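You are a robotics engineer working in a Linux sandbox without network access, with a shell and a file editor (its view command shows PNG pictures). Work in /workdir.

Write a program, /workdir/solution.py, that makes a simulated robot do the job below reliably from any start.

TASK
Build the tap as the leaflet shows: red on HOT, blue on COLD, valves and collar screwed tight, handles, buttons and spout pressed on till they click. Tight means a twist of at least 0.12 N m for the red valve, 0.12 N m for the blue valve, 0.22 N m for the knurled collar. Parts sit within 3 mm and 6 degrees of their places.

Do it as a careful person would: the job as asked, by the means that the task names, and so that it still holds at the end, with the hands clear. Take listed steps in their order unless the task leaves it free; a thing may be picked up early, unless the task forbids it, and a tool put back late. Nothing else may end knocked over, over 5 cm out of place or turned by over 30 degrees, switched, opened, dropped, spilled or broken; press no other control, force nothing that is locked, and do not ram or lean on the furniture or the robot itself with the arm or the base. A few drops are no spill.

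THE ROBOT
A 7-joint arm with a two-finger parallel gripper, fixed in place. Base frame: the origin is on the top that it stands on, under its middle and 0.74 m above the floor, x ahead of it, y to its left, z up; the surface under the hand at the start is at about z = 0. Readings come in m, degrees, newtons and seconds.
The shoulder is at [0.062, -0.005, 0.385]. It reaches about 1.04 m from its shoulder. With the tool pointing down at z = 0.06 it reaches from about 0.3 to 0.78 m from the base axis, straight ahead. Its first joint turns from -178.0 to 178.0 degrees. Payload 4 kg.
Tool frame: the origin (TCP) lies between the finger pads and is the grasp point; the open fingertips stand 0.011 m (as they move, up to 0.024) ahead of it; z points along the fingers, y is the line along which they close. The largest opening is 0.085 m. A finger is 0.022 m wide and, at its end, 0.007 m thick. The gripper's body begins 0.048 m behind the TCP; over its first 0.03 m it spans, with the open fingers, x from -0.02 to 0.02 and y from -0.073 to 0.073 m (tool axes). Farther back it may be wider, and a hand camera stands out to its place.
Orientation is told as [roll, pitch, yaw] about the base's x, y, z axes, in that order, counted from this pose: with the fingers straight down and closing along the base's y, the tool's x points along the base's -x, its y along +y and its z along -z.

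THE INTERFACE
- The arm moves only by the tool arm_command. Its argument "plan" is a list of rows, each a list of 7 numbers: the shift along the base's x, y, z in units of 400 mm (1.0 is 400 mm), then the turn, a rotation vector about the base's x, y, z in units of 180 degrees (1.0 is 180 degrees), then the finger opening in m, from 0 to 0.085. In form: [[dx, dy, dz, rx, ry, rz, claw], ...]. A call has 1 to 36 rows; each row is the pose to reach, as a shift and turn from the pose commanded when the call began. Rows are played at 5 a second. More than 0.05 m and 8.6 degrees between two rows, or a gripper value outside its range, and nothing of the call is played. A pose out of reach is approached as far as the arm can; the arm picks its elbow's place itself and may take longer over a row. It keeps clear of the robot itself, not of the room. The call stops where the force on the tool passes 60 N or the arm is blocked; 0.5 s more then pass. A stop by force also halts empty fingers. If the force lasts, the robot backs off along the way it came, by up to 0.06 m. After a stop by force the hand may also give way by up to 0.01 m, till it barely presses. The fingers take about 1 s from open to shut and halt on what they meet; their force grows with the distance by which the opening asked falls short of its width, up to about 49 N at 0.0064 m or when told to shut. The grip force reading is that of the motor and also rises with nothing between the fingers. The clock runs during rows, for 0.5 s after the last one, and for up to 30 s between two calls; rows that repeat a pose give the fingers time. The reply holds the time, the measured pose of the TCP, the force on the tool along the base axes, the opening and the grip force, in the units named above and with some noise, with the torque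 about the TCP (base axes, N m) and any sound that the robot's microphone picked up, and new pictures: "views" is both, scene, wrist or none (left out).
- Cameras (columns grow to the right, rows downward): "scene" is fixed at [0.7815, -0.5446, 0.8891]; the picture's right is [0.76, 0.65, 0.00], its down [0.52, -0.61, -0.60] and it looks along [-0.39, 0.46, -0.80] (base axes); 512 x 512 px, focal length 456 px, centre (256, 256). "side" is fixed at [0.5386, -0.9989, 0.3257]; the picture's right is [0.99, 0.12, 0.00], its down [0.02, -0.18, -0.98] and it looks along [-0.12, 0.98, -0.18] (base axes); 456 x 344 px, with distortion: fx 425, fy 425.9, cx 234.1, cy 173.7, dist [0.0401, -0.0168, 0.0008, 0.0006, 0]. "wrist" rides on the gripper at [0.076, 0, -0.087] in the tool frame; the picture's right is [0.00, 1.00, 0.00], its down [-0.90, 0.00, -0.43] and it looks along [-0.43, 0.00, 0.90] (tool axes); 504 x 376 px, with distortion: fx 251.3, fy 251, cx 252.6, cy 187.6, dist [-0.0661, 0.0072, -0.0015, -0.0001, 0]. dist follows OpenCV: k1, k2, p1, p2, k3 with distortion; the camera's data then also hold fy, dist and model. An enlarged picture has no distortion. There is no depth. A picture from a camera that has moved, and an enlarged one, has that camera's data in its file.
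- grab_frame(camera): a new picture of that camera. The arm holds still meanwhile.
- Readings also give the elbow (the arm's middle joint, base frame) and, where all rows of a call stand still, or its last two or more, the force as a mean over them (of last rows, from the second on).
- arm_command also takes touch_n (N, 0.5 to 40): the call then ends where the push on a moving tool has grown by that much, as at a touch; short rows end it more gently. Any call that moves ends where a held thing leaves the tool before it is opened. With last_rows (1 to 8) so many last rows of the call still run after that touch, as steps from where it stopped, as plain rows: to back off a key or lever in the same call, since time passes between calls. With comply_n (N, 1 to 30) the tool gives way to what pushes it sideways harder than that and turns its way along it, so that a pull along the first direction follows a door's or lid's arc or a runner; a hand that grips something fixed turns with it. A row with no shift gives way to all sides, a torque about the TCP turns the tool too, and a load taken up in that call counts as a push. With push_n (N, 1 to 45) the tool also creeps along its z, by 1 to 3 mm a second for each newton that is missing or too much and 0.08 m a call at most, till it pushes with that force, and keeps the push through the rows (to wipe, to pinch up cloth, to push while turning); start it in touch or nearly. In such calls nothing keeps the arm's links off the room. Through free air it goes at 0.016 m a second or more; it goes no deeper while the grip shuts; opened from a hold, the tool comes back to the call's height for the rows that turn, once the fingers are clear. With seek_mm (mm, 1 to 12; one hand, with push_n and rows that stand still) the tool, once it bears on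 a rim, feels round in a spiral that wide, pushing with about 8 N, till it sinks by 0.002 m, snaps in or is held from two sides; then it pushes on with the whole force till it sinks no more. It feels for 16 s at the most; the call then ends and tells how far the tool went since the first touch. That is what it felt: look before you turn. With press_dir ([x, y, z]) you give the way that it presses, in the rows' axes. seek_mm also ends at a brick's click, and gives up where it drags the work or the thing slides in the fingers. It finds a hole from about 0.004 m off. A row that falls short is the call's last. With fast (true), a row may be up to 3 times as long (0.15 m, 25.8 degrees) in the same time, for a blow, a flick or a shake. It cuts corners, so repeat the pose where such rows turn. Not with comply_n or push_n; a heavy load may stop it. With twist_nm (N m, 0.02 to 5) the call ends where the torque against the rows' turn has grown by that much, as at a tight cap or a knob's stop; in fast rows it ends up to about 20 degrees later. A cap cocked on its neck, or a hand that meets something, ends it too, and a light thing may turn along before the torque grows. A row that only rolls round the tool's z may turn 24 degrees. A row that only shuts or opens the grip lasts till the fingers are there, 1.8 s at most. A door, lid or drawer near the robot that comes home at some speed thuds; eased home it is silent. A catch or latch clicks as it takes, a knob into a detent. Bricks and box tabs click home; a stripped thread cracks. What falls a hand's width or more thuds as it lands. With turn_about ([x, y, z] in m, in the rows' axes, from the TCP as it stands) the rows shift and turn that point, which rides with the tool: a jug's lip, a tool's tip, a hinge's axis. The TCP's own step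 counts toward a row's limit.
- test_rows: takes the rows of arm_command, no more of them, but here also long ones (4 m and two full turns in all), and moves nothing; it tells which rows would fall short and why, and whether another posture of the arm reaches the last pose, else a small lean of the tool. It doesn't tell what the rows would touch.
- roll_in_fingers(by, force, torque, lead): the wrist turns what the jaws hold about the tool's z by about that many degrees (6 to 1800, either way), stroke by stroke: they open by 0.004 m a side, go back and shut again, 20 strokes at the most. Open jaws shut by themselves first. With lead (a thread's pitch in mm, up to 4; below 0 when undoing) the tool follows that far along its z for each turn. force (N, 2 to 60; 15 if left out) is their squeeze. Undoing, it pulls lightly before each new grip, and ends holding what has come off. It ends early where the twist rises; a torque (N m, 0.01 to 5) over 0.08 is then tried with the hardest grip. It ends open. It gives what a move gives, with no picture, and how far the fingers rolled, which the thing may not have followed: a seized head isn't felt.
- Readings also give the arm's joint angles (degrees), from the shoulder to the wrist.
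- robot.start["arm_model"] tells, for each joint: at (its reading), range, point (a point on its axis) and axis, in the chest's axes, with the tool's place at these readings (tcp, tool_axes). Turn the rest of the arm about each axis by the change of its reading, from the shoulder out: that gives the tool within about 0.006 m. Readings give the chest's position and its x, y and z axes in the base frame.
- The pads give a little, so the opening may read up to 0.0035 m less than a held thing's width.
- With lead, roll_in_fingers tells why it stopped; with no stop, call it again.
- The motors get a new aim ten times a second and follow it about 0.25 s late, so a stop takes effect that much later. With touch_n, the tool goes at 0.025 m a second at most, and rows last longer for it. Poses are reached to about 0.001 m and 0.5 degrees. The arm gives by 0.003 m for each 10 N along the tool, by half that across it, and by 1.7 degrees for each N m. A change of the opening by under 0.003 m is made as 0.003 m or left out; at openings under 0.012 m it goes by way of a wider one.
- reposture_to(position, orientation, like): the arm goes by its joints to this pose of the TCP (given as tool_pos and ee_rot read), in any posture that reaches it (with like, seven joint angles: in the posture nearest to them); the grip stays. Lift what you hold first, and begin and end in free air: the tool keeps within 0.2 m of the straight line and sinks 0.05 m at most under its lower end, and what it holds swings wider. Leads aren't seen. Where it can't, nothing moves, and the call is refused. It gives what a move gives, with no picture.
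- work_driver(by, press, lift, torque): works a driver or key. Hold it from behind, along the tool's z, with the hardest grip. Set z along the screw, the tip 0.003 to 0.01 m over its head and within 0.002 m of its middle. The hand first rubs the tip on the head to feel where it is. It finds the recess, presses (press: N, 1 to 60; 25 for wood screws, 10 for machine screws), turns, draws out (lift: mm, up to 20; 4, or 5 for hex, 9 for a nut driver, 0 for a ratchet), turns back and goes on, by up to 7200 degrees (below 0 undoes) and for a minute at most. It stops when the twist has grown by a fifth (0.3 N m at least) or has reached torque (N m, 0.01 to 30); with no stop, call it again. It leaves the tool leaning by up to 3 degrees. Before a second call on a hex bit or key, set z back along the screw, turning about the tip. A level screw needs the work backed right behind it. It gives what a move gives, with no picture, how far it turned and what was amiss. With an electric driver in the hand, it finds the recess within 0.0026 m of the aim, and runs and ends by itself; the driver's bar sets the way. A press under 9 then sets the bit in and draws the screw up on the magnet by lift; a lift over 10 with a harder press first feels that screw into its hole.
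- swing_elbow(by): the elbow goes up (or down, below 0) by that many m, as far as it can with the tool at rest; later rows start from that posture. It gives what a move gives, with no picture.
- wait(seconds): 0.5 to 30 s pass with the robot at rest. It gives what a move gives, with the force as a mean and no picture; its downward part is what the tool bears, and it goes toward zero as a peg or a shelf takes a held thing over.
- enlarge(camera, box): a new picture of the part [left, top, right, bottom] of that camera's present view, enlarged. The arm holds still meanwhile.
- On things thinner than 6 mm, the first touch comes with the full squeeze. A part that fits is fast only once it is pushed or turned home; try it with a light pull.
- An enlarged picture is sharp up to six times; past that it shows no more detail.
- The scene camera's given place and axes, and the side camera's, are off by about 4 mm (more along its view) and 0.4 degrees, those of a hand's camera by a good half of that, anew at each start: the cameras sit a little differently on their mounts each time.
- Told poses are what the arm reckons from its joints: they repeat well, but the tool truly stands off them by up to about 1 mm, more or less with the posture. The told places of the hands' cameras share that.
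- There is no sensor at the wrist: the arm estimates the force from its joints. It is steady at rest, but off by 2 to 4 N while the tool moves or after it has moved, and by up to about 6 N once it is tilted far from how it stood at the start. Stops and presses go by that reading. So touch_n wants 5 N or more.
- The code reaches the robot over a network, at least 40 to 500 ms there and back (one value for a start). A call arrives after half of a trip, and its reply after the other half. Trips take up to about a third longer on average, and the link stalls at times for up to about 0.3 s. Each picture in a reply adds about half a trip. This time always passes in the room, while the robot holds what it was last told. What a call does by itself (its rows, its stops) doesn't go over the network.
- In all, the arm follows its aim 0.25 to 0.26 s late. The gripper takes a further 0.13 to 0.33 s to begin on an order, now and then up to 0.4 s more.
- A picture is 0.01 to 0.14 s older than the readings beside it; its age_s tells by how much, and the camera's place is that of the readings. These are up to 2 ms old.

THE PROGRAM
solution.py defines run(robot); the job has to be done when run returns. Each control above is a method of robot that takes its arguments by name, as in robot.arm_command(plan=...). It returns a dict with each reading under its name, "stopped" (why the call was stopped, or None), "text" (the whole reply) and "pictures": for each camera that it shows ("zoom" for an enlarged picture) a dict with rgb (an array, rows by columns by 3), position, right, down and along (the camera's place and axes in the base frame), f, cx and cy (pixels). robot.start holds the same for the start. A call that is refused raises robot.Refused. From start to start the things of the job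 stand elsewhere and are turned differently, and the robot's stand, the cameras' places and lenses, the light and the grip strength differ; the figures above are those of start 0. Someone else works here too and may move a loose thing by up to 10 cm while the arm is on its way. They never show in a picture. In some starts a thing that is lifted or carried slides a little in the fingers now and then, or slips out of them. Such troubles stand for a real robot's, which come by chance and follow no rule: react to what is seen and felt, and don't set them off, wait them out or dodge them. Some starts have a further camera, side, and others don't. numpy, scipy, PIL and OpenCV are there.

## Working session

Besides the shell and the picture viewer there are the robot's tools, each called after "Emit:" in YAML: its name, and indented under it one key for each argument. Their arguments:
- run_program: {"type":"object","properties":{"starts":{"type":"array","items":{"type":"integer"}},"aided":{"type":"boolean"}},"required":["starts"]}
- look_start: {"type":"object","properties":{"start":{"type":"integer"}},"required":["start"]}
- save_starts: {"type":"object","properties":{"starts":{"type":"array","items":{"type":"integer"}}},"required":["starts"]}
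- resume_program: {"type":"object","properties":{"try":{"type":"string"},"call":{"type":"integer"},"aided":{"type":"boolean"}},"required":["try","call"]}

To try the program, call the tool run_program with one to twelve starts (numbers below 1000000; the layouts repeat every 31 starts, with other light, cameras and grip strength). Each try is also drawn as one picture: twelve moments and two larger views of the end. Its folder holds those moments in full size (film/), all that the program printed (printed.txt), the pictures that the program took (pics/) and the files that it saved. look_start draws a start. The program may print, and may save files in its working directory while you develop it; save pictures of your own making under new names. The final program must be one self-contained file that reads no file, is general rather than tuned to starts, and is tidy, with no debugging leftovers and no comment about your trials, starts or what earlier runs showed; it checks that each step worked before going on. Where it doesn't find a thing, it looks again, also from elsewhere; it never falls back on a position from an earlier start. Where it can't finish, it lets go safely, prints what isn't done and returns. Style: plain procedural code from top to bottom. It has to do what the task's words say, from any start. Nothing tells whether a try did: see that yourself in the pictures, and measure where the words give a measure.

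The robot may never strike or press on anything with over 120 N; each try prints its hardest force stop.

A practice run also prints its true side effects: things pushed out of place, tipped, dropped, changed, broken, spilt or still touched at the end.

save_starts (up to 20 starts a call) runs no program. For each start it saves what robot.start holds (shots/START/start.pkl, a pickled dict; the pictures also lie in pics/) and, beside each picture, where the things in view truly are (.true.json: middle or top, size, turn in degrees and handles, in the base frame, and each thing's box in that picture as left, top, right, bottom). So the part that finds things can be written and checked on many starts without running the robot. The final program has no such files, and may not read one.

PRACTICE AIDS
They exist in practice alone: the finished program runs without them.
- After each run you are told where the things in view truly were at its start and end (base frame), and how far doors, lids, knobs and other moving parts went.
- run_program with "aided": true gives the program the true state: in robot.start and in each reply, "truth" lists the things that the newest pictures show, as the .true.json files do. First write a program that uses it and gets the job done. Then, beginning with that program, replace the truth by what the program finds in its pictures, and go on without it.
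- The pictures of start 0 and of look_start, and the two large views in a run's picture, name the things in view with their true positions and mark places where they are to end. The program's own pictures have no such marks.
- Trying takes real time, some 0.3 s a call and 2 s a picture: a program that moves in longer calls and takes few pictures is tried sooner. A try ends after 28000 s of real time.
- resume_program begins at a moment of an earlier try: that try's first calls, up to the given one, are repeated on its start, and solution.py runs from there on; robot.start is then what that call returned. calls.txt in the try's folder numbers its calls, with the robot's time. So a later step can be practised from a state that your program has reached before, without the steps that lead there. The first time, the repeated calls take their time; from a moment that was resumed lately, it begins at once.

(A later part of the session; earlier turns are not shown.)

Emit:
run_program:
  starts: [28,29,30,100,101,102,103,104,105,106,107,108]

```text
start 28: the program ran to its end; ended at 1544 s after 673 calls; force stops 1, the hardest at 67 N; side effects: none; picture: runs/049_start28/film.png
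truly, at the start (base frame, m): valve shroud middle [0.862, 0.22, 0.01], turned 104.0 degrees; valve shroud middle [0.791, 0.041, 0.01], turned -101.0 degrees; white spout liner middle [0.547, -0.05, 0.016], turned 121.0 degrees; red valve middle [0.482, 0.243, 0.012], turned 104.0 degrees; red cross handle middle [0.761, 0.255, 0.011], turned 24.0 degrees; red index button middle [0.348, 0.068, 0.008], turned -124.0 degrees; blue valve middle [0.244, -0.142, 0.012], turned 140.0 degrees; blue cross handle middle [0.568, 0.073, 0.011], turned -147.0 degrees; blue index button middle [0.511, 0.302, 0.008], turned 58.0 degrees; knurled collar middle [0.645, 0.362, 0.012], turned -165.0 degrees; swan neck spout middle [0.313, -0.03, 0.081], turned 45.0 degrees
truly, at the end (base frame, m): valve shroud middle [0.425, 0.084, 0.08], turned 52.0 degrees; valve shroud middle [0.552, 0.213, 0.08], turned -105.0 degrees; white spout liner middle [0.488, 0.149, 0.076], turned 127.0 degrees; red cross handle middle [0.424, 0.085, 0.104], turned -45.0 degrees; red index button middle [0.424, 0.085, 0.118], turned 46.0 degrees; blue valve middle [0.551, 0.212, 0.078], turned -133.0 degrees; blue cross handle middle [0.551, 0.212, 0.104], turned -135.0 degrees; blue index button middle [0.551, 0.212, 0.118], turned 45.0 degrees; knurled collar middle [0.488, 0.149, 0.083], turned 156.0 degrees; swan neck spout middle [0.523, 0.113, 0.131], turned 45.0 degrees; leaflet middle [0.397, 0.424, 0.133], turned 57.0 degrees
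red valve on HOT: it does not go on
red valve on HOT: it sits differently in the fingers
red valve on HOT: it does not go on
red valve on HOT: stopped in row 3: the arm was blocked; the commanded pose is now the measured one
red valve on HOT: stopped in row 3: the force on the tool passed its limit at 67 N (the readings are from after the stop); the commanded pose is now the measured one
red valve on HOT: it slipped out of the fingers
red valve on HOT: stopped in row 2: the held thing left the tool; the commanded pose is now the measured one
liner: it is not home
liner: it is not home
liner: it is not home
liner: it is not home
liner: it is not home
liner: it is not home
The tap is built.

start 29: the program ran to its end; ended at 1176 s after 447 calls; force stops 0; side effects: none; picture: runs/049_start29/film.png
truly, at the start (base frame, m): valve shroud middle [0.594, -0.344, 0.01], turned 110.0 degrees; valve shroud middle [0.621, -0.426, 0.01], turned 171.0 degrees; white spout liner middle [0.597, -0.204, 0.016], turned 84.0 degrees; red valve middle [0.308, -0.16, 0.012], turned -38.0 degrees; red cross handle middle [0.758, -0.424, 0.011], turned 59.0 degrees; red index button middle [0.319, -0.32, 0.008], turned -82.0 degrees; blue valve middle [0.261, -0.171, 0.012], turned 77.0 degrees; blue cross handle middle [0.417, -0.118, 0.011], turned 67.0 degrees; blue index button middle [0.343, -0.428, 0.008], turned -104.0 degrees; knurled collar middle [0.695, -0.309, 0.012], turned -148.0 degrees; swan neck spout middle [0.15, -0.243, 0.081], turned 0.0 degrees; leaflet middle [0.409, 0.06, 0.133], turned 7.0 degrees
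truly, at the end (base frame, m): valve shroud middle [0.49, -0.24, 0.08], turned 142.0 degrees; valve shroud middle [0.31, -0.24, 0.08], turned 79.0 degrees; white spout liner middle [0.4, -0.24, 0.075], turned 50.0 degrees; red valve middle [0.31, -0.24, 0.078], turned -75.0 degrees; red cross handle middle [0.31, -0.24, 0.104], turned 0.0 degrees; red index button middle [0.31, -0.24, 0.118], turned -2.0 degrees; blue valve middle [0.49, -0.24, 0.078], turned -174.0 degrees; blue cross handle middle [0.49, -0.24, 0.104], turned 90.0 degrees; blue index button middle [0.49, -0.24, 0.118], turned -2.0 degrees; knurled collar middle [0.4, -0.24, 0.083], turned 173.0 degrees; swan neck spout middle [0.4, -0.29, 0.131], turned 0.0 degrees; leaflet middle [0.409, 0.06, 0.133], turned 7.0 degrees
spout: stopped in row 3: the held thing left the tool; the commanded pose is now the measured one
spout: it slipped out of the fingers
The tap is built.

start 30: the program ran to its end; ended at 1139 s after 482 calls; force stops 0; side effects: none; picture: runs/049_start30/film.png
truly, at the start (base frame, m): valve shroud middle [0.654, -0.23, 0.01], turned -136.0 degrees; valve shroud middle [0.6, -0.357, 0.01], turned -124.0 degrees; white spout liner middle [0.296, -0.408, 0.016], turned 80.0 degrees; red valve middle [0.379, -0.381, 0.012], turned -169.0 degrees; red cross handle middle [0.506, -0.418, 0.011], turned 146.0 degrees; red index button middle [0.342, -0.159, 0.008], turned 81.0 degrees; blue valve middle [0.011, -0.338, 0.012], turned -52.0 degrees; blue cross handle middle [0.733, -0.21, 0.011], turned -168.0 degrees; blue index button middle [0.725, -0.463, 0.008], turned -49.0 degrees; knurled collar middle [0.511, -0.517, 0.012], turned 47.0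 degrees; swan neck spout middle [0.1, -0.243, 0.081], turned 0.0 degrees
truly, at the end (base frame, m): valve shroud middle [0.26, -0.241, 0.08], turned -104.0 degrees; valve shroud middle [0.441, -0.24, 0.08], turned -146.0 degrees; white spout liner middle [0.35, -0.24, 0.076], turned 90.0 degrees; red valve middle [0.26, -0.24, 0.078], turned 136.0 degrees; red cross handle middle [0.26, -0.24, 0.104], turned 90.0 degrees; red index button middle [0.26, -0.24, 0.118], turned -2.0 degrees; blue valve middle [0.44, -0.24, 0.078], turned 101.0 degrees; blue cross handle middle [0.44, -0.24, 0.104], turned -90.0 degrees; blue index button middle [0.44, -0.24, 0.118], turned 0.0 degrees; knurled collar middle [0.35, -0.24, 0.083], turned 121.0 degrees; swan neck spout middle [0.35, -0.29, 0.131], turned 0.0 degrees; leaflet middle [0.485, -0.012, 0.133], turned 0.0 degrees
blue valve on COLD: it is not where it was
spout: the held thing left the tool; the commanded pose is now the measured one
spout: it slipped out of the fingers
The tap is built.

start 100: the program ran to its end; ended at 915 s after 413 calls; force stops 0; side effects: none; picture: runs/049_start100/film.png
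truly, at the start (base frame, m): valve shroud middle [0.69, -0.048, 0.01], turned -91.0 degrees; valve shroud middle [0.633, 0.245, 0.01], turned -11.0 degrees; white spout liner middle [0.583, 0.29, 0.016], turned 73.0 degrees; red valve middle [0.637, -0.105, 0.012], turned -145.0 degrees; red cross handle middle [0.655, 0.131, 0.011], turned 140.0 degrees; red index button middle [0.532, 0.25, 0.008], turned 44.0 degrees; blue valve middle [0.38, -0.238, 0.012], turned -12.0 degrees; blue cross handle middle [0.722, 0.39, 0.011], turned 2.0 degrees; blue index button middle [0.636, -0.024, 0.008], turned 161.0 degrees; knurled collar middle [0.594, 0.068, 0.012], turned 69.0 degrees; swan neck spout middle [0.313, -0.101, 0.081], turned 45.0 degrees; leaflet middle [0.328, 0.34, 0.133], turned 32.0 degrees
truly, at the end (base frame, m): valve shroud middle [0.425, 0.014, 0.08], turned -60.0 degrees; valve shroud middle [0.552, 0.142, 0.08], turned -28.0 degrees; white spout liner middle [0.488, 0.078, 0.075], turned 30.0 degrees; red valve middle [0.424, 0.014, 0.078], turned -180.0 degrees; red cross handle middle [0.424, 0.014, 0.104], turned 135.0 degrees; red index button middle [0.424, 0.014, 0.118], turned 44.0 degrees; blue valve middle [0.551, 0.142, 0.078], turned 0.0 degrees; blue cross handle middle [0.551, 0.142, 0.104], turned -45.0 degrees; blue index button middle [0.551, 0.142, 0.118], turned 44.0 degrees; knurled collar middle [0.488, 0.078, 0.083], turned 81.0 degrees; swan neck spout middle [0.523, 0.043, 0.131], turned 45.0 degrees; leaflet middle [0.328, 0.34, 0.133], turned 32.0 degrees
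red valve on HOT: the fingers did not close on it
red valve on HOT: it is not where it was
The tap is built.

start 101: the program ran to its end; ended at 1090 s after 398 calls; force stops 0; side effects: none; picture: runs/049_start101/film.png
truly, at the start (base frame, m): valve shroud middle [0.607, 0.04, 0.01], turned 16.0 degrees; valve shroud middle [0.554, -0.051, 0.01], turned 54.0 degrees; white spout liner middle [0.699, 0.276, 0.016], turned 98.0 degrees; red valve middle [0.718, 0.147, 0.012], turned -108.0 degrees; red cross handle middle [0.368, -0.048, 0.011], turned -144.0 degrees; red index button middle [0.487, 0.23, 0.008], turned 78.0 degrees; blue valve middle [0.482, 0.338, 0.012], turned -117.0 degrees; blue cross handle middle [0.384, 0.191, 0.011], turned 83.0 degrees; blue index button middle [0.497, 0.148, 0.008], turned 46.0 degrees; knurled collar middle [0.531, 0.199, 0.012], turned -133.0 degrees; swan neck spout middle [0.747, 0.313, 0.081], turned -135.0 degrees; leaflet middle [0.832, -0.041, 0.133], turned -136.0 degrees
truly, at the end (base frame, m): valve shroud middle [0.51, 0.07, 0.08], turned 24.0 degrees; valve shroud middle [0.637, 0.197, 0.08], turned 43.0 degrees; white spout liner middle [0.573, 0.134, 0.075], turned 72.0 degrees; red valve middle [0.636, 0.198, 0.078], turned -164.0 degrees; red cross handle middle [0.636, 0.198, 0.104], turned -135.0 degrees; red index button middle [0.636, 0.198, 0.118], turned 43.0 degrees; blue valve middle [0.509, 0.071, 0.078], turned -165.0 degrees; blue cross handle middle [0.509, 0.071, 0.104], turned 45.0 degrees; blue index button middle [0.509, 0.071, 0.118], turned -136.0 degrees; knurled collar middle [0.573, 0.134, 0.083], turned -138.0 degrees; swan neck spout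 middle [0.538, 0.17, 0.131], turned -135.0 degrees; leaflet middle [0.832, -0.041, 0.133], turned -136.0 degrees
The tap is built.

start 102: the program ran to its end; ended at 994 s after 407 calls; force stops 0; side effects: none; picture: runs/049_start102/film.png
truly, at the start (base frame, m): valve shroud middle [0.833, -0.137, 0.01], turned -23.0 degrees; valve shroud middle [0.462, -0.22, 0.01], turned 141.0 degrees; white spout liner middle [0.386, 0.232, 0.016], turned 152.0 degrees; red valve middle [0.452, 0.09, 0.012], turned -152.0 degrees; red cross handle middle [0.495, -0.438, 0.011], turned 17.0 degrees; red index button middle [0.656, -0.265, 0.008], turned 95.0 degrees; blue valve middle [0.442, -0.148, 0.012], turned 41.0 degrees; blue cross handle middle [0.751, -0.366, 0.011], turned 79.0 degrees; blue index button middle [0.542, -0.21, 0.008], turned -55.0 degrees; knurled collar middle [0.318, -0.17, 0.012], turned 85.0 degrees; swan neck spout middle [0.323, 0.111, 0.081], turned -45.0 degrees; leaflet middle [0.719, 0.138, 0.133], turned -41.0 degrees
truly, at the end (base frame, m): valve shroud middle [0.439, 0.001, 0.08], turned -83.0 degrees; valve shroud middle [0.566, -0.127, 0.08], turned 164.0 degrees; white spout liner middle [0.503, -0.063, 0.076], turned 140.0 degrees; red valve middle [0.438, 0.0, 0.078], turned 150.0 degrees; red cross handle middle [0.438, 0.0, 0.104], turned 45.0 degrees; red index button middle [0.438, 0.0, 0.118], turned 136.0 degrees; blue valve middle [0.566, -0.127, 0.078], turned 30.0 degrees; blue cross handle middle [0.566, -0.127, 0.104], turned 135.0 degrees; blue index button middle [0.566, -0.127, 0.118], turned -47.0 degrees; knurled collar middle [0.502, -0.064, 0.083], turned 103.0 degrees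; swan neck spout middle [0.467, -0.099, 0.131], turned -45.0 degrees; leaflet middle [0.719, 0.138, 0.133], turned -41.0 degrees
shroud on HOT: it is not where it was
The tap is built.

start 103: the program ran to its end; ended at 1004 s after 429 calls; force stops 0; side effects: none; picture: runs/049_start103/film.png
truly, at the start (base frame, m): valve shroud middle [0.201, -0.229, 0.01], turned -110.0 degrees; valve shroud middle [0.563, -0.458, 0.01], turned -59.0 degrees; white spout liner middle [0.629, -0.242, 0.016], turned -103.0 degrees; red valve middle [0.774, -0.255, 0.012], turned -94.0 degrees; red cross handle middle [0.71, -0.073, 0.011], turned 41.0 degrees; red index button middle [0.852, -0.136, 0.008], turned -54.0 degrees; blue valve middle [0.695, -0.205, 0.012], turned -121.0 degrees; blue cross handle middle [0.541, -0.087, 0.011], turned -74.0 degrees; blue index button middle [0.337, 0.077, 0.008], turned -81.0 degrees; knurled collar middle [0.402, -0.02, 0.012], turned 98.0 degrees; swan neck spout middle [0.738, -0.465, 0.081], turned 135.0 degrees
truly, at the end (base frame, m): valve shroud middle [0.495, -0.226, 0.08], turned -72.0 degrees; valve shroud middle [0.623, -0.354, 0.08], turned -63.0 degrees; white spout liner middle [0.559, -0.29, 0.076], turned -116.0 degrees; red valve middle [0.622, -0.354, 0.078], turned 45.0 degrees; red cross handle middle [0.622, -0.354, 0.104], turned -45.0 degrees; red index button middle [0.622, -0.354, 0.118], turned -44.0 degrees; blue valve middle [0.495, -0.226, 0.078], turned 180.0 degrees; blue cross handle middle [0.495, -0.226, 0.104], turned -135.0 degrees; blue index button middle [0.495, -0.226, 0.118], turned 136.0 degrees; knurled collar middle [0.559, -0.29, 0.083],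 turned 108.0 degrees; swan neck spout middle [0.594, -0.255, 0.131], turned 135.0 degrees; leaflet middle [0.346, -0.461, 0.133], turned 131.0 degrees
red valve on HOT: the fingers did not close on it
red valve on HOT: it is not where it was
The tap is built.

start 104: the program ran to its end; ended at 1049 s after 412 calls; force stops 0; side effects: none; picture: runs/049_start104/film.png
truly, at the start (base frame, m): valve shroud middle [0.543, 0.353, 0.01], turned -100.0 degrees; valve shroud middle [0.443, 0.245, 0.01], turned 32.0 degrees; white spout liner middle [0.327, -0.116, 0.016], turned -67.0 degrees; red valve middle [0.262, 0.069, 0.012], turned -176.0 degrees; red cross handle middle [0.693, 0.312, 0.011], turned 153.0 degrees; red index button middle [0.715, 0.174, 0.008], turned -55.0 degrees; blue valve middle [0.659, 0.077, 0.012], turned 35.0 degrees; blue cross handle middle [0.891, 0.431, 0.011], turned 20.0 degrees; blue index button middle [0.56, 0.083, 0.008], turned -107.0 degrees; knurled collar middle [0.859, 0.229, 0.012], turned 13.0 degrees; swan neck spout middle [0.349, 0.005, 0.081], turned 45.0 degrees
truly, at the end (base frame, m): valve shroud middle [0.46, 0.12, 0.08], turned -82.0 degrees; valve shroud middle [0.588, 0.248, 0.08], turned 46.0 degrees; white spout liner middle [0.524, 0.184, 0.075], turned -58.0 degrees; red valve middle [0.46, 0.12, 0.078], turned -134.0 degrees; red cross handle middle [0.46, 0.12, 0.104], turned 135.0 degrees; red index button middle [0.46, 0.12, 0.118], turned 44.0 degrees; blue valve middle [0.587, 0.247, 0.078], turned 16.0 degrees; blue cross handle middle [0.587, 0.247, 0.104], turned 45.0 degrees; blue index button middle [0.587, 0.247, 0.118], turned 44.0 degrees; knurled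 collar middle [0.523, 0.184, 0.083], turned -30.0 degrees; swan neck spout middle [0.559, 0.148, 0.131], turned 45.0 degrees; leaflet middle [0.292, 0.368, 0.133], turned 54.0 degrees
The tap is built.

start 105: the program ran to its end; ended at 956 s after 408 calls; force stops 0; side effects: none; picture: runs/049_start105/film.png
truly, at the start (base frame, m): valve shroud middle [0.595, 0.32, 0.01], turned -88.0 degrees; valve shroud middle [0.808, -0.028, 0.01], turned 50.0 degrees; white spout liner middle [0.542, 0.142, 0.016], turned -149.0 degrees; red valve middle [0.408, 0.163, 0.012], turned 43.0 degrees; red cross handle middle [0.755, 0.11, 0.011], turned 4.0 degrees; red index button middle [0.407, -0.043, 0.008], turned 101.0 degrees; blue valve middle [0.415, 0.336, 0.012], turned 103.0 degrees; blue cross handle middle [0.679, 0.312, 0.011], turned 37.0 degrees; blue index button middle [0.862, 0.156, 0.008], turned 32.0 degrees; knurled collar middle [0.653, 0.013, 0.012], turned -176.0 degrees; swan neck spout middle [0.35, 0.207, 0.081], turned 0.0 degrees; leaflet middle [0.677, 0.482, 0.133], turned -3.0 degrees
truly, at the end (base frame, m): valve shroud middle [0.511, 0.21, 0.08], turned -135.0 degrees; valve shroud middle [0.691, 0.21, 0.08], turned 26.0 degrees; white spout liner middle [0.6, 0.21, 0.076], turned -132.0 degrees; red valve middle [0.51, 0.21, 0.078], turned 150.0 degrees; red cross handle middle [0.51, 0.21, 0.104], turned 0.0 degrees; red index button middle [0.51, 0.21, 0.118], turned -179.0 degrees; blue valve middle [0.69, 0.21, 0.078], turned 45.0 degrees; blue cross handle middle [0.69, 0.21, 0.104], turned 0.0 degrees; blue index button middle [0.69, 0.21, 0.118], turned -1.0 degrees; knurled collar middle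 [0.6, 0.21, 0.083], turned -137.0 degrees; swan neck spout middle [0.601, 0.16, 0.131], turned 1.0 degrees; leaflet middle [0.677, 0.482, 0.133], turned -3.0 degrees
shroud on HOT: it is not where it was
liner: it is not home
liner: it is not home
The tap is built.

start 106: the program ran to its end; ended at 893 s after 406 calls; force stops 0; side effects: none; picture: runs/049_start106/film.png
truly, at the start (base frame, m): valve shroud middle [0.627, -0.128, 0.01], turned -35.0 degrees; valve shroud middle [0.581, -0.422, 0.01], turned -42.0 degrees; white spout liner middle [0.581, 0.074, 0.016], turned 176.0 degrees; red valve middle [0.61, -0.213, 0.012], turned 145.0 degrees; red cross handle middle [0.358, 0.002, 0.011], turned -78.0 degrees; red index button middle [0.662, -0.298, 0.008], turned -170.0 degrees; blue valve middle [0.761, -0.249, 0.012], turned -170.0 degrees; blue cross handle middle [0.258, -0.271, 0.011], turned 44.0 degrees; blue index button middle [0.276, -0.116, 0.008], turned 83.0 degrees; knurled collar middle [0.444, -0.147, 0.012], turned -15.0 degrees; swan neck spout middle [0.738, -0.465, 0.081], turned 135.0 degrees
truly, at the end (base frame, m): valve shroud middle [0.622, -0.354, 0.08], turned -86.0 degrees; valve shroud middle [0.495, -0.227, 0.08], turned -4.0 degrees; white spout liner middle [0.559, -0.29, 0.076], turned 105.0 degrees; red valve middle [0.622, -0.354, 0.078], turned 104.0 degrees; red cross handle middle [0.622, -0.354, 0.104], turned -45.0 degrees; red index button middle [0.622, -0.354, 0.118], turned -44.0 degrees; blue valve middle [0.495, -0.226, 0.078], turned 180.0 degrees; blue cross handle middle [0.495, -0.226, 0.104], turned 45.0 degrees; blue index button middle [0.495, -0.226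, 0.118], turned 135.0 degrees; knurled collar middle [0.559, -0.29, 0.083], turned -20.0 degrees; swan neck spout middle [0.593, -0.254, 0.131], turned 136.0 degrees; leaflet middle [0.404, -0.528, 0.133], turned 147.0 degrees
red button on HOT: the fingers did not close on it
red button on HOT: it is not where it was
The tap is built.

start 107: the program ran to its end; ended at 1072 s after 420 calls; force stops 0; side effects: none; picture: runs/049_start107/film.png
truly, at the start (base frame, m): valve shroud middle [0.491, 0.255, 0.01], turned -89.0 degrees; valve shroud middle [0.765, 0.165, 0.01], turned 166.0 degrees; white spout liner middle [0.388, 0.221, 0.016], turned 1.0 degrees; red valve middle [0.264, 0.1, 0.012], turned -17.0 degrees; red cross handle middle [0.645, 0.333, 0.011], turned -13.0 degrees; red index button middle [0.835, 0.207, 0.008], turned 10.0 degrees; blue valve middle [0.567, 0.115, 0.012], turned -180.0 degrees; blue cross handle middle [0.718, 0.399, 0.011], turned 94.0 degrees; blue index button middle [0.604, 0.508, 0.008], turned 30.0 degrees; knurled collar middle [0.734, 0.264, 0.012], turned -92.0 degrees; swan neck spout middle [0.313, -0.03, 0.081], turned 45.0 degrees; leaflet middle [0.318, 0.373, 0.133], turned 42.0 degrees
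truly, at the end (base frame, m): valve shroud middle [0.552, 0.212, 0.08], turned -88.0 degrees; valve shroud middle [0.424, 0.085, 0.08], turned 108.0 degrees; white spout liner middle [0.488, 0.149, 0.075], turned -11.0 degrees; red valve middle [0.424, 0.085, 0.078], turned -15.0 degrees; red cross handle middle [0.424, 0.085, 0.104], turned -45.0 degrees; red index button middle [0.424, 0.085, 0.118], turned 44.0 degrees; blue valve middle [0.551, 0.212, 0.078], turned -134.0 degrees; blue cross handle middle [0.551, 0.212, 0.104], turned 45.0 degrees; blue index button middle [0.551, 0.212, 0.118], turned 45.0 degrees; knurled collar middle [0.488, 0.149, 0.083], turned -135.0 degrees; swan neck spout middle [0.523, 0.113, 0.131], turned 45.0 degrees; leaflet middle [0.318, 0.373, 0.133], turned 42.0 degrees
The tap is built.

start 108: the program ran to its end; ended at 972 s after 383 calls; force stops 0; side effects: none; picture: runs/049_start108/film.png
truly, at the start (base frame, m): valve shroud middle [0.833, 0.337, 0.01], turned -155.0 degrees; valve shroud middle [0.397, 0.044, 0.01], turned -61.0 degrees; white spout liner middle [0.767, 0.193, 0.016], turned -38.0 degrees; red valve middle [0.407, 0.246, 0.013], turned -79.0 degrees; red cross handle middle [0.457, 0.342, 0.011], turned -141.0 degrees; red index button middle [0.67, 0.312, 0.008], turned 53.0 degrees; blue valve middle [0.623, 0.19, 0.012], turned -15.0 degrees; blue cross handle middle [0.55, 0.444, 0.011], turned 162.0 degrees; blue index button middle [0.679, 0.09, 0.008], turned 137.0 degrees; knurled collar middle [0.525, 0.126, 0.012], turned 178.0 degrees; swan neck spout middle [0.313, 0.04, 0.081], turned 45.0 degrees
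truly, at the end (base frame, m): valve shroud middle [0.425, 0.156, 0.08], turned 171.0 degrees; valve shroud middle [0.552, 0.283, 0.08], turned -7.0 degrees; white spout liner middle [0.488, 0.22, 0.076], turned -49.0 degrees; red valve middle [0.424, 0.156, 0.078], turned -178.0 degrees; red cross handle middle [0.424, 0.156, 0.104], turned -135.0 degrees; red index button middle [0.424, 0.156, 0.118], turned 44.0 degrees; blue valve middle [0.551, 0.283, 0.078], turned 74.0 degrees; blue cross handle middle [0.551, 0.283, 0.104], turned 135.0 degrees; blue index button middle [0.551, 0.283, 0.118], turned 45.0 degrees; knurled collar middle [0.488, 0.219, 0.083], turned -155.0 degrees; swan neck spout middle [0.523, 0.184, 0.131], turned 45.0 degrees; leaflet middle [0.295, 0.464, 0.133], turned 33.0 degrees
The tap is built.
```

```bash
cd /workdir && cp solution.py old/final_049.py && ls runs/049_start28 runs/049_start28/film && ls runs/049_start28/pics | wc -l && head -c 1500 runs/049_start28/calls.txt; cat runs/049_start28/printed.txt
```

```text
runs/049_start28:
calls.txt
film
film.png
pics
printed.txt
solution.py

runs/049_start28/film:
00_0s.png
01_44s.png
02_92s.png
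03_140s.png
04_203s.png
05_290s.png
06_435s.png
07_664s.png
08_912s.png
09_1127s.png
10_1317s.png
11_1544s.png
292
1 0.4 s enlarge
2 3.7 s enlarge
3 4.2 s enlarge
4 4.5 s enlarge
5 5.4 s enlarge
6 8.2 s reposture_to
7 9.1 s arm_command
8 9.2 s enlarge
9 9.4 s enlarge
10 9.6 s enlarge
11 9.9 s enlarge
12 16.9 s reposture_to
13 17.7 s arm_command
14 17.8 s enlarge
15 18.0 s enlarge
16 18.1 s enlarge
17 25.0 s reposture_to
18 25.8 s arm_command
19 25.9 s enlarge
20 26.1 s enlarge
21 26.3 s enlarge
22 31.6 s reposture_to
23 32.4 s arm_command
24 32.5 s enlarge
25 32.7 s enlarge
26 32.8 s enlarge
27 34.2 s enlarge
28 34.4 s enlarge
29 35.0 s enlarge
30 35.4 s enlarge
31 38.8 s enlarge
32 40.3 s enlarge
33 40.6 s enlarge
34 41.1 s enlarge
35 41.6 s enlarge
36 42.0 s enlarge
37 42.4 s enlarge
38 42.8 s enlarge
39 43.2 s enlarge
40 43.8 s enlarge
41 44.3 s enlarge
42 47.1 s reposture_to
43 47.9 s arm_command
44 48.0 s enlarge
45 48.2 s enlarge
46 48.5 s enlarge
47 52.0 s reposture_to
48 52.8 s arm_command
49 52.9 s enlarge
50 53.2 s enlarge
51 69.2 s arm_command
52 72.4 s reposture_to
53 73.2 s arm_command
54 73.3 s enlarge
55 74.3 s arm_command
56 76.3 s arm_command
57 78.1 s arm_command
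58 79.3 s arm_command
59 83.2 s arm_command
60 86.2 s reposture_to
61 87.7 s reposture_to
62 89.3 s reposture_to
63 90.9 s reposture_to
64 91.7 s arm_command
65 91.8 s enlarge
66 92.9 s arm_command
67 95.6 s arm_command
68 96.8 s arm_command
69 98.0 s arm_command
70 99.6 s arm_command
71 103.6 s reposture_to
72 104.4 s arm_command
73 104.5 s enlarge
74 110.7 s reposture_to
75 111.5 s arm_command
76 111.6 s enlarred valve on HOT: it does not go on
red valve on HOT: it sits differently in the fingers
red valve on HOT: it does not go on
red valve on HOT: stopped in row 3: the arm was blocked; the commanded pose is now the measured one
red valve on HOT: stopped in row 3: the force on the tool passed its limit at 67 N (the readings are from after the stop); the commanded pose is now the measured one
red valve on HOT: it slipped out of the fingers
red valve on HOT: stopped in row 2: the held thing left the tool; the commanded pose is now the measured one
liner: it is not home
liner: it is not home
liner: it is not home
liner: it is not home
liner: it is not home
liner: it is not home
The tap is built.
```

View /workdir/runs/049_start28/film.png

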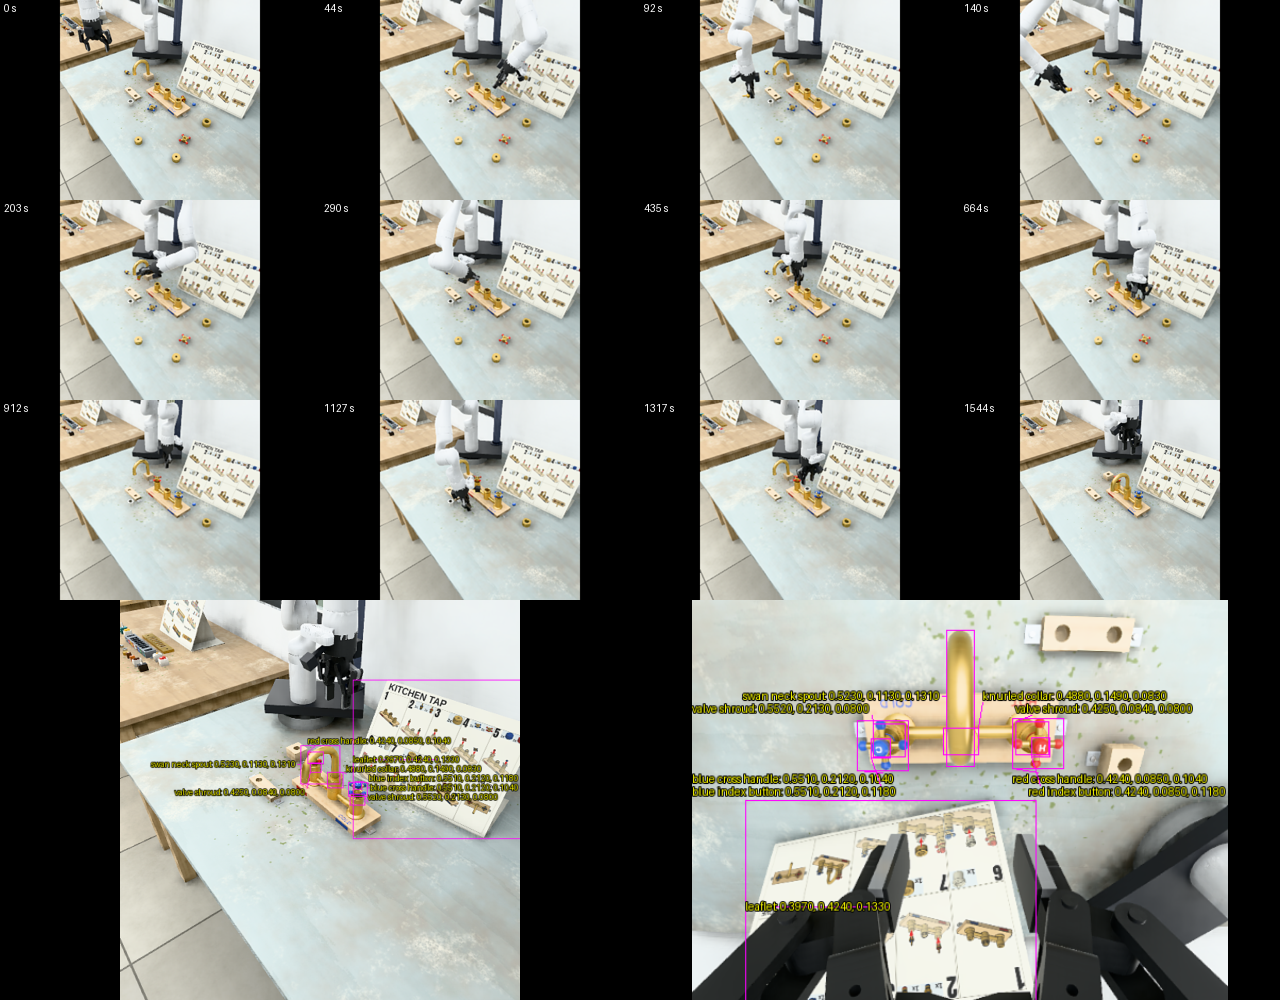

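```bash
cd /workdir && cat src/g_job.py src/h_run.py
```

```text
# ---------------------------------------------------------------- handling a part

def with_letter(view, part, pose):
    """A button's pose with x along its letter's right; other parts keep theirs."""
    if part.kind != 'button':
        return pose
    degrees, sureness = letter_turn(view, pose, part.paint)
    return pose @ turn(Z, wrapped(degrees, 360 / len(part.spins))) if sureness > 0.5 else pose


def lose(part, reason):
    part.last_seen, part.pose = now.tool[:3, 3] if now.held else centre_of(part), None
    now.held = None
    raise Mishap(reason)


def close_views(part, pose, border):
    """Close views of a part. The wrist camera sees the spout edge on, so for that the scene camera looks too."""
    cameras = ('wrist', 'scene') if part.kind == 'spout' else ('wrist',)
    return [look(camera, centre_of(part, pose), part.size + border) for camera in cameras]


def look_again(part):
    """Measure a loose part from close by."""
    views = close_views(part, part.pose, 0.04)
    score, pose = examine(views, part, [part.pose], 0.012)
    if score < LIKE_ENOUGH:
        lose(part, 'it is not where it was')
    part.pose = with_letter(views[0], part, pose)


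def reach_down(tool):
    for _ in range(3):
        move(tool, step=0.005, touch_n=12)
        if now.stop or miss(tool) < 2 * MM:
            break
    if miss(tool) > 3 * MM:
        move(lifted(tool, LIFT))
        raise Mishap('the fingers met something on the way down')


def drag_clear(part):
    """Draw a part that has no room for the fingers away from what stands round it."""
    tool, joints, slide = plan_drag(part) or (None, None, None)
    if tool is None:
        lose(part, 'there is no room to grip it')
    set_fingers(0)
    travel(drawn_back(tool), joints)
    settle(lifted(tool, 0.01))
    move(lifted(tool, -6 * MM), step=2 * MM, touch_n=6)
    move(lifted(now.aim, -2.5 * MM))
    move(shift(slide) @ now.aim, step=4 * MM, touch_n=20)
    move(lifted(now.aim, 0.012))
    move(drawn_back(shift(slide) @ tool))
    pin_down(part, centre_of(part) + slide)


def pick_up(part):
    for _ in range(4):
        grip, planned = plan_pick(part), part.pose
        if not grip:
            return drag_clear(part)
        spread_fingers(grip.opening)
        travel(lifted(part.pose @ inverse(grip.hold), LIFT), grip.joints)
        look_again(part)
        if part.kind == 'button':
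            grip.hold = grip.hold @ turn(Z, heading((inverse(planned) @ part.pose)[:, 0]))
        tool, others = part.pose @ inverse(grip.hold), obstacles(part)
        targets = (part.detour, LIFT) if part.detour else seats(part)
        opening = finger_room(tool, now.joints, grip.width, LIFT, carry(part.pose, part.points), others)[1]
        if (opening and miss(lifted(tool, LIFT)) < 0.012
                and choose_put(part, grip.hold, grip.width, *targets, now.joints, others)[1]):
            break
    else:
        raise Mishap('no grip suits it')
    set_fingers(opening)
    settle(lifted(tool, 0.03))
    reach_down(tool)
    set_fingers(0)
    if not -5 * MM < now.width - grip.width < 2.5 * MM:
        set_fingers(opening)
        move(lifted(tool, LIFT))
        raise Mishap('the fingers did not close on it')
    now.held, now.hold, now.held_width = part, inverse(now.tool) @ part.pose, now.width
    now.tries, now.clicked = 0, False
    now.hold[1, 3] = grip.hold[1, 3]
    room = KDTree(others).query(carry(lifted(part.pose, LIFT), part.points))[0].min()
    move(lifted(tool, LIFT if room > 5 * MM or part.kind == 'spout' else 0.03), step=0.02)


def check_hold(part):
    if now.width < 3 * MM:
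        lose(part, 'it slipped out of the fingers')


def measure_hold(part, more_views=()):
    """See how the part truly sits between the fingers. Returns whether it could be made out."""
    def fitted(pose, play):
        play = [3 * MM] * 3 + [3] * 3 if part.kind == 'spout' else play
        return fit([*views, *more_views], part.mesh, pose, play, 2 * MM, now.tool, other_meshes(part))

    check_hold(part)
    expected = now.tool @ now.hold
    views = close_views(part, expected, 0.02)
    pose, edges = fitted(expected, [2 * MM, 0.3 * MM, MM, 1, 2, 1])
    if edges < 0.6:
        pads = carry(now.tool, (0, 0, fingertip(now.width) - 8 * MM))
        turned_poses = [turn_about(pads, now.tool[:3, 1], degrees) @ expected for degrees in range(-40, 41, 5)]
        slides = grid(1.5 * MM, 0.014)[:, [0, 2, 1]] @ now.tool[:3, :3].T
        slid = search(views, part.rough, turned_poses, part.step / 2, slides)[0][1]
        slid = refined(views, part, slid)[1] if part.kind == 'spout' else slid
        slid, found = fitted(slid, [3 * MM, 0.3 * MM, 3 * MM, 1, 6, 2])
        pose, edges = (slid, found) if found > edges + 0.03 else (pose, edges)
    if edges > 0.35:
        now.hold = inverse(now.tool) @ with_letter(views[0], part, pose)
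    return edges > 0.35


def column_in(view, part):
    """The tap's pose, corrected by where this view shows the column that a part goes on."""
    below = [other for other in now.parts if other.done and other.x == part.x]
    stack = joined(column_mesh(part.x / MM, 32),
                   *[placed(other.mesh, inverse(now.tap.pose) @ other.pose) for other in below])
    pose, edges = fit([view], stack, now.tap.pose, [MM, MM, 0.1 * MM, 0, 0, 0], 1.5 * MM,
                      others=other_meshes(now.tap, *below))
    return pose if edges > 0.3 else now.tap.pose


def let_go(part, opening, rise):
    """Ease off, open the fingers and lift the hand."""
    ease_off()
    part.pose, now.held = now.tool @ now.hold, None
    set_fingers(opening)
    move(shift(rise * way_off(part, now.aim)) @ now.aim, step=0.02)


def put_on_table(part):
    """Put the held part down on a free spot: as planned, else upright, else as it lay."""
    def choices():
        yield part.detour
        for spot in free_spots(part, others):
            if part.kind not in ('valve', 'spout'):
                yield table_poses(part, now.tool @ now.hold, spot, now.tool[:3, 1], 0)
            yield table_poses(part, part.pose, spot)

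    check_hold(part)
    others = obstacles()
    puts = (choose_put(part, now.hold, now.held_width, targets, LIFT, now.joints, others)[1] for targets in choices())
    put = next(filter(None, puts), None)
    if not put:
        raise Mishap('there is no room to put it down')
    travel(lifted(put.target, LIFT) @ inverse(now.hold), put.joints)
    measure_hold(part)
    tool = put.target @ inverse(now.hold)
    move(lifted(tool, 0.015))
    move(lifted(tool, -4 * MM), step=2 * MM, touch_n=6)
    check_hold(part)
    let_go(part, put.opening, LIFT)
    part.last_seen, part.pose = centre_of(part), None


def press_home(deep_enough=-math.inf):
    """Push harder and harder on what the hand bears on, till it clicks or the hand is that low."""
    for force in (30, 45, 45, None):
        if force:
            push_down(force)
        else:
            move(lifted(now.aim, -3 * MM), step=MM, touch_n=12)
        if now.clicked or now.tool[2, 3] < deep_enough:
            return True
    return False


def line_up(part, put):
    """Hover over the column till the wrist camera shows the part right above it. Returns the tool's pose to go to."""
    travel(lifted(put.target, put.rise) @ inverse(now.hold), put.joints)
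    for _ in range(3):
        view = look('wrist', carry(now.tap.pose, (part.x, 0, stack_top(part) - 0.005)), 0.085)
        if not measure_hold(part, [view]):
            raise Mishap('it cannot be made out between the fingers')
        target = column_in(view, part) @ inverse(now.tap.pose) @ put.target
        tool = target @ inverse(now.hold)
        put.opening = finger_room(tool, now.joints, now.held_width, put.rise, carry(target, part.points), obstacles(),
                                  way_off(part, tool))[1]
        if miss(lifted(tool, put.rise)) > 0.02 or not put.opening:
            break
        if miss(lifted(tool, put.rise)) < 4 * MM:
            return tool
        move(lifted(tool, put.rise))
    raise Mishap('it sits differently in the fingers')


def put_on_tap(part, put):
    """Lower the held part on to its column. A button is only set down, for it must click with one even push.

    The spout is pressed home at once, in the grip, which may slide down it meanwhile.
    """
    tool = line_up(part, put)
    settle(lifted(tool, put.rise - 0.026))
    move(lifted(tool, 0.5 * MM if part.kind == 'button' else -3 * MM), step=2 * MM, touch_n=10)
    check_hold(part)
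    if now.tool[2, 3] - tool[2, 3] > 2.5 * MM:
        push_down(12, seek_mm=4)
    if now.tool[2, 3] - tool[2, 3] > 2.5 * MM:
        move(lifted(tool, put.rise), step=0.02)
        raise Mishap('it does not go on')
    if part.kind == 'spout':
        press_home()
        now.hold = inverse(now.tool) @ lifted(put.target, part.home - part.landing)
    let_go(part, put.opening, max(put.rise, 0.045))


def deliver(part):
    """Take the held part to the tap or, where this grip will not do, to the table."""
    check_hold(part)
    now.tries += 1
    put = choose_put(part, now.hold, now.held_width, *seats(part), now.joints, obstacles())[1]
    if put and now.tries <= 3 and not part.detour:
        put_on_tap(part, put)
    else:
        put_on_table(part)
        pin_down(part, part.last_seen)


def stand_over(part, turned_by=0):
    """Bring the open hand upright over a part on the tap."""
    spread_fingers(max(now.opening, 0.05))
    above = carry(now.tap.pose, (part.x, 0, carry(part.pose, part.points)[:, 2].max() + 0.05))
    turns = np.arange(-180, 180, 15)
    go_to_any([hand_pose(above, heading(now.tool[:, 0]) + turned_by + more) for more in turns], abs(turns) / 100)


def inspect(part):
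    """Measure how a part sits on its column."""
    views = close_views(part, lifted(part.pose, -0.01), 0.05)
    tap = column_in(views[0], part)
    spins = range(0, 60, 15) if part.kind == 'valve' else [0]
    guesses = [lifted(part.pose, rise) @ turn(Z, spin) for spin in spins for rise in (0, 3 * MM, -3 * MM)]
    score, pose = best_first(likeness(views, part, guess, [MM, MM, 2 * MM, 2, 2, 5], 2 * MM) for guess in guesses)[0]
    if score > LIKE_ENOUGH:
        part.pose = now.tap.pose @ inverse(tap) @ with_letter(views[0], part, pose)
    return score > LIKE_ENOUGH


def sits(part, height):
    """Whether a part stands on its column, rightly turned and no higher than that."""
    if part.pose is None or now.held:
        return False
    pose = inverse(now.tap.pose @ shift(part.x, 0, 0)) @ part.pose
    twist = abs(wrapped(heading(pose[:, 0]), 360 / len(part.spins))) if part.spins is not ROUND else 0
    return (norm(pose[:2, 3]) < 2.5 * MM and part.home - 6 * MM < pose[2, 3] < height
            and angle_between(pose[:3, 2], Z) < 6 and twist < 4)


def seen_to_sit(part, height):
    """Look at a part on the tap, and in doubt from other sides too."""
    seen = False
    for turned_by in (0, 60, 60):
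        stand_over(part, turned_by)
        if inspect(part):
            seen = True
            if sits(part, height):
                return True
    if not seen:
        lose(part, 'it is not on its column')
    return False


def screw_tight(part):
    width, tips, torque = (0.0277, 23 * MM, 0.35) if part.kind == 'valve' else (0.043, 10 * MM, 0.45)
    set_fingers(width + 0.016)
    tool = hand_pose(carry(now.tap.pose, (part.x, 0, 0)), heading(now.aim[:, 0]))
    tool[2, 3] = part.pose[2, 3] + tips + fingertip(width)
    settle(lifted(tool, 0.025))
    reach_down(tool)
    stops = 0
    for _ in range(8):
        command('roll_in_fingers', by=90 if stops else 720, force=30, torque=torque, lead=1.5)
        now.opening = now.width
        stops = stops + 1 if 'twist' in (now.stop or '') else 0
        if stops == 2:
            break
    part.pose = lifted(part.pose, now.tool[2, 3] - tool[2, 3])
    move(lifted(now.aim, 0.06))
    return stops == 2


def press_on(part):
    """Press on a part with the fingertips. The liner is home without a click."""
    opening = 0.021 if part.kind == 'liner' else 0
    set_fingers(opening)
    top = part.home + part.mesh['faces'][..., 2].max()
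    tool = hand_pose(carry(now.tap.pose, (part.x, 0, top + fingertip(opening))), heading(now.aim[:, 0]))
    settle(lifted(tool, part.landing - part.home + 0.005))
    home = press_home(tool[2, 3] + 1.5 * MM if part.kind == 'liner' else -math.inf)
    part.pose = lifted(part.pose, now.tap.pose[2, 3] + part.home + now.tool[2, 3] - tool[2, 3] - part.pose[2, 3])
    move(lifted(now.aim, 0.06))
    return home


def fasten(part):
    """Returns whether the part was felt or heard to be fast."""
    if part.kind in ('valve', 'collar'):
        return screw_tight(part)
    if part.kind in ('handle', 'button', 'liner'):
        return press_on(part)
    return part.kind == 'shroud' or now.clicked


def fetch(part):
    """Pick a part up and put it on the tap, or first on a better spot."""
    if not now.held:
        pick_up(part)
    if now.held:
        deliver(part)


def install(part):
    """Do one step of the leaflet, trying again after each mishap."""
    mishaps = []
    for attempt in range(24):
        now.repeats = max(mishaps.count(mishaps[-1]) - 1 if mishaps else 0, attempt // 4)
        if now.repeats > 7:
            break
        try:
            if part.pose is None:
                back_off()
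                spread_fingers(0.085)
                find_again(part)
            if not sits(part, part.landing + 3 * MM) or part.kind == 'spout' and not now.clicked:
                fetch(part)
            if part.pose is None or not on_column(part, carry(part.pose, 0.03 * Z)):
                continue
            if not seen_to_sit(part, part.landing + 3 * MM):
                raise Mishap('it does not sit right')
            if not fasten(part) or not seen_to_sit(part, part.home + 2.8 * MM):
                raise Mishap('it is not home')
            spin = heading((inverse(now.tap.pose) @ part.pose)[:, 0])
            part.pose, part.done = now.tap.pose @ shift(part.x, 0, part.home) @ turn(Z, spin), True
            return
        except Mishap as mishap:
            print(f'{part.name}: {mishap}')
            mishaps.append(str(mishap))


# ---------------------------------------------------------------- the job

def begin(robot):
    now.robot, now.clicked, now.held, now.hold, now.opening = robot, False, None, None, 0.085
    take_readings(robot.start)
    now.aim, now.aim_weight, now.repeats, now.dice = now.tool, 2, 0, np.random.default_rng(0)
    now.cameras = {name: new_camera(name, robot.start['pictures'][name]) for name in ('scene', 'wrist')}
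    now.tap, now.leaflet, now.rack, now.holder = new_fixtures()
    now.parts = new_parts()
    now.things = [now.tap, now.leaflet, now.rack, now.holder, *now.parts]


def build():
    for part in now.parts:
        install(part)
        if not part.done:
            break


def withdraw():
    """Set down what is still held and take the hand up and away."""
    if now.held:
        try:
            put_on_table(now.held)
        except Mishap:
            if now.held:
                move(lifted(now.aim, -now.tool[2, 3]), step=0.01, touch_n=6)
                let_go(now.held, now.width + 0.016, LIFT)
    back_off()


def run(robot):
    begin(robot)
    for stage in (get_to_know_the_table, build, withdraw):
        try:
            if stage is not build or now.tap.pose is not None:
                stage()
        except Mishap as mishap:
            print(mishap)
    missing = [part.name for part in now.parts if not part.done]
    print('Not done: ' + ', '.join(missing) if missing else 'The tap is built.')
```

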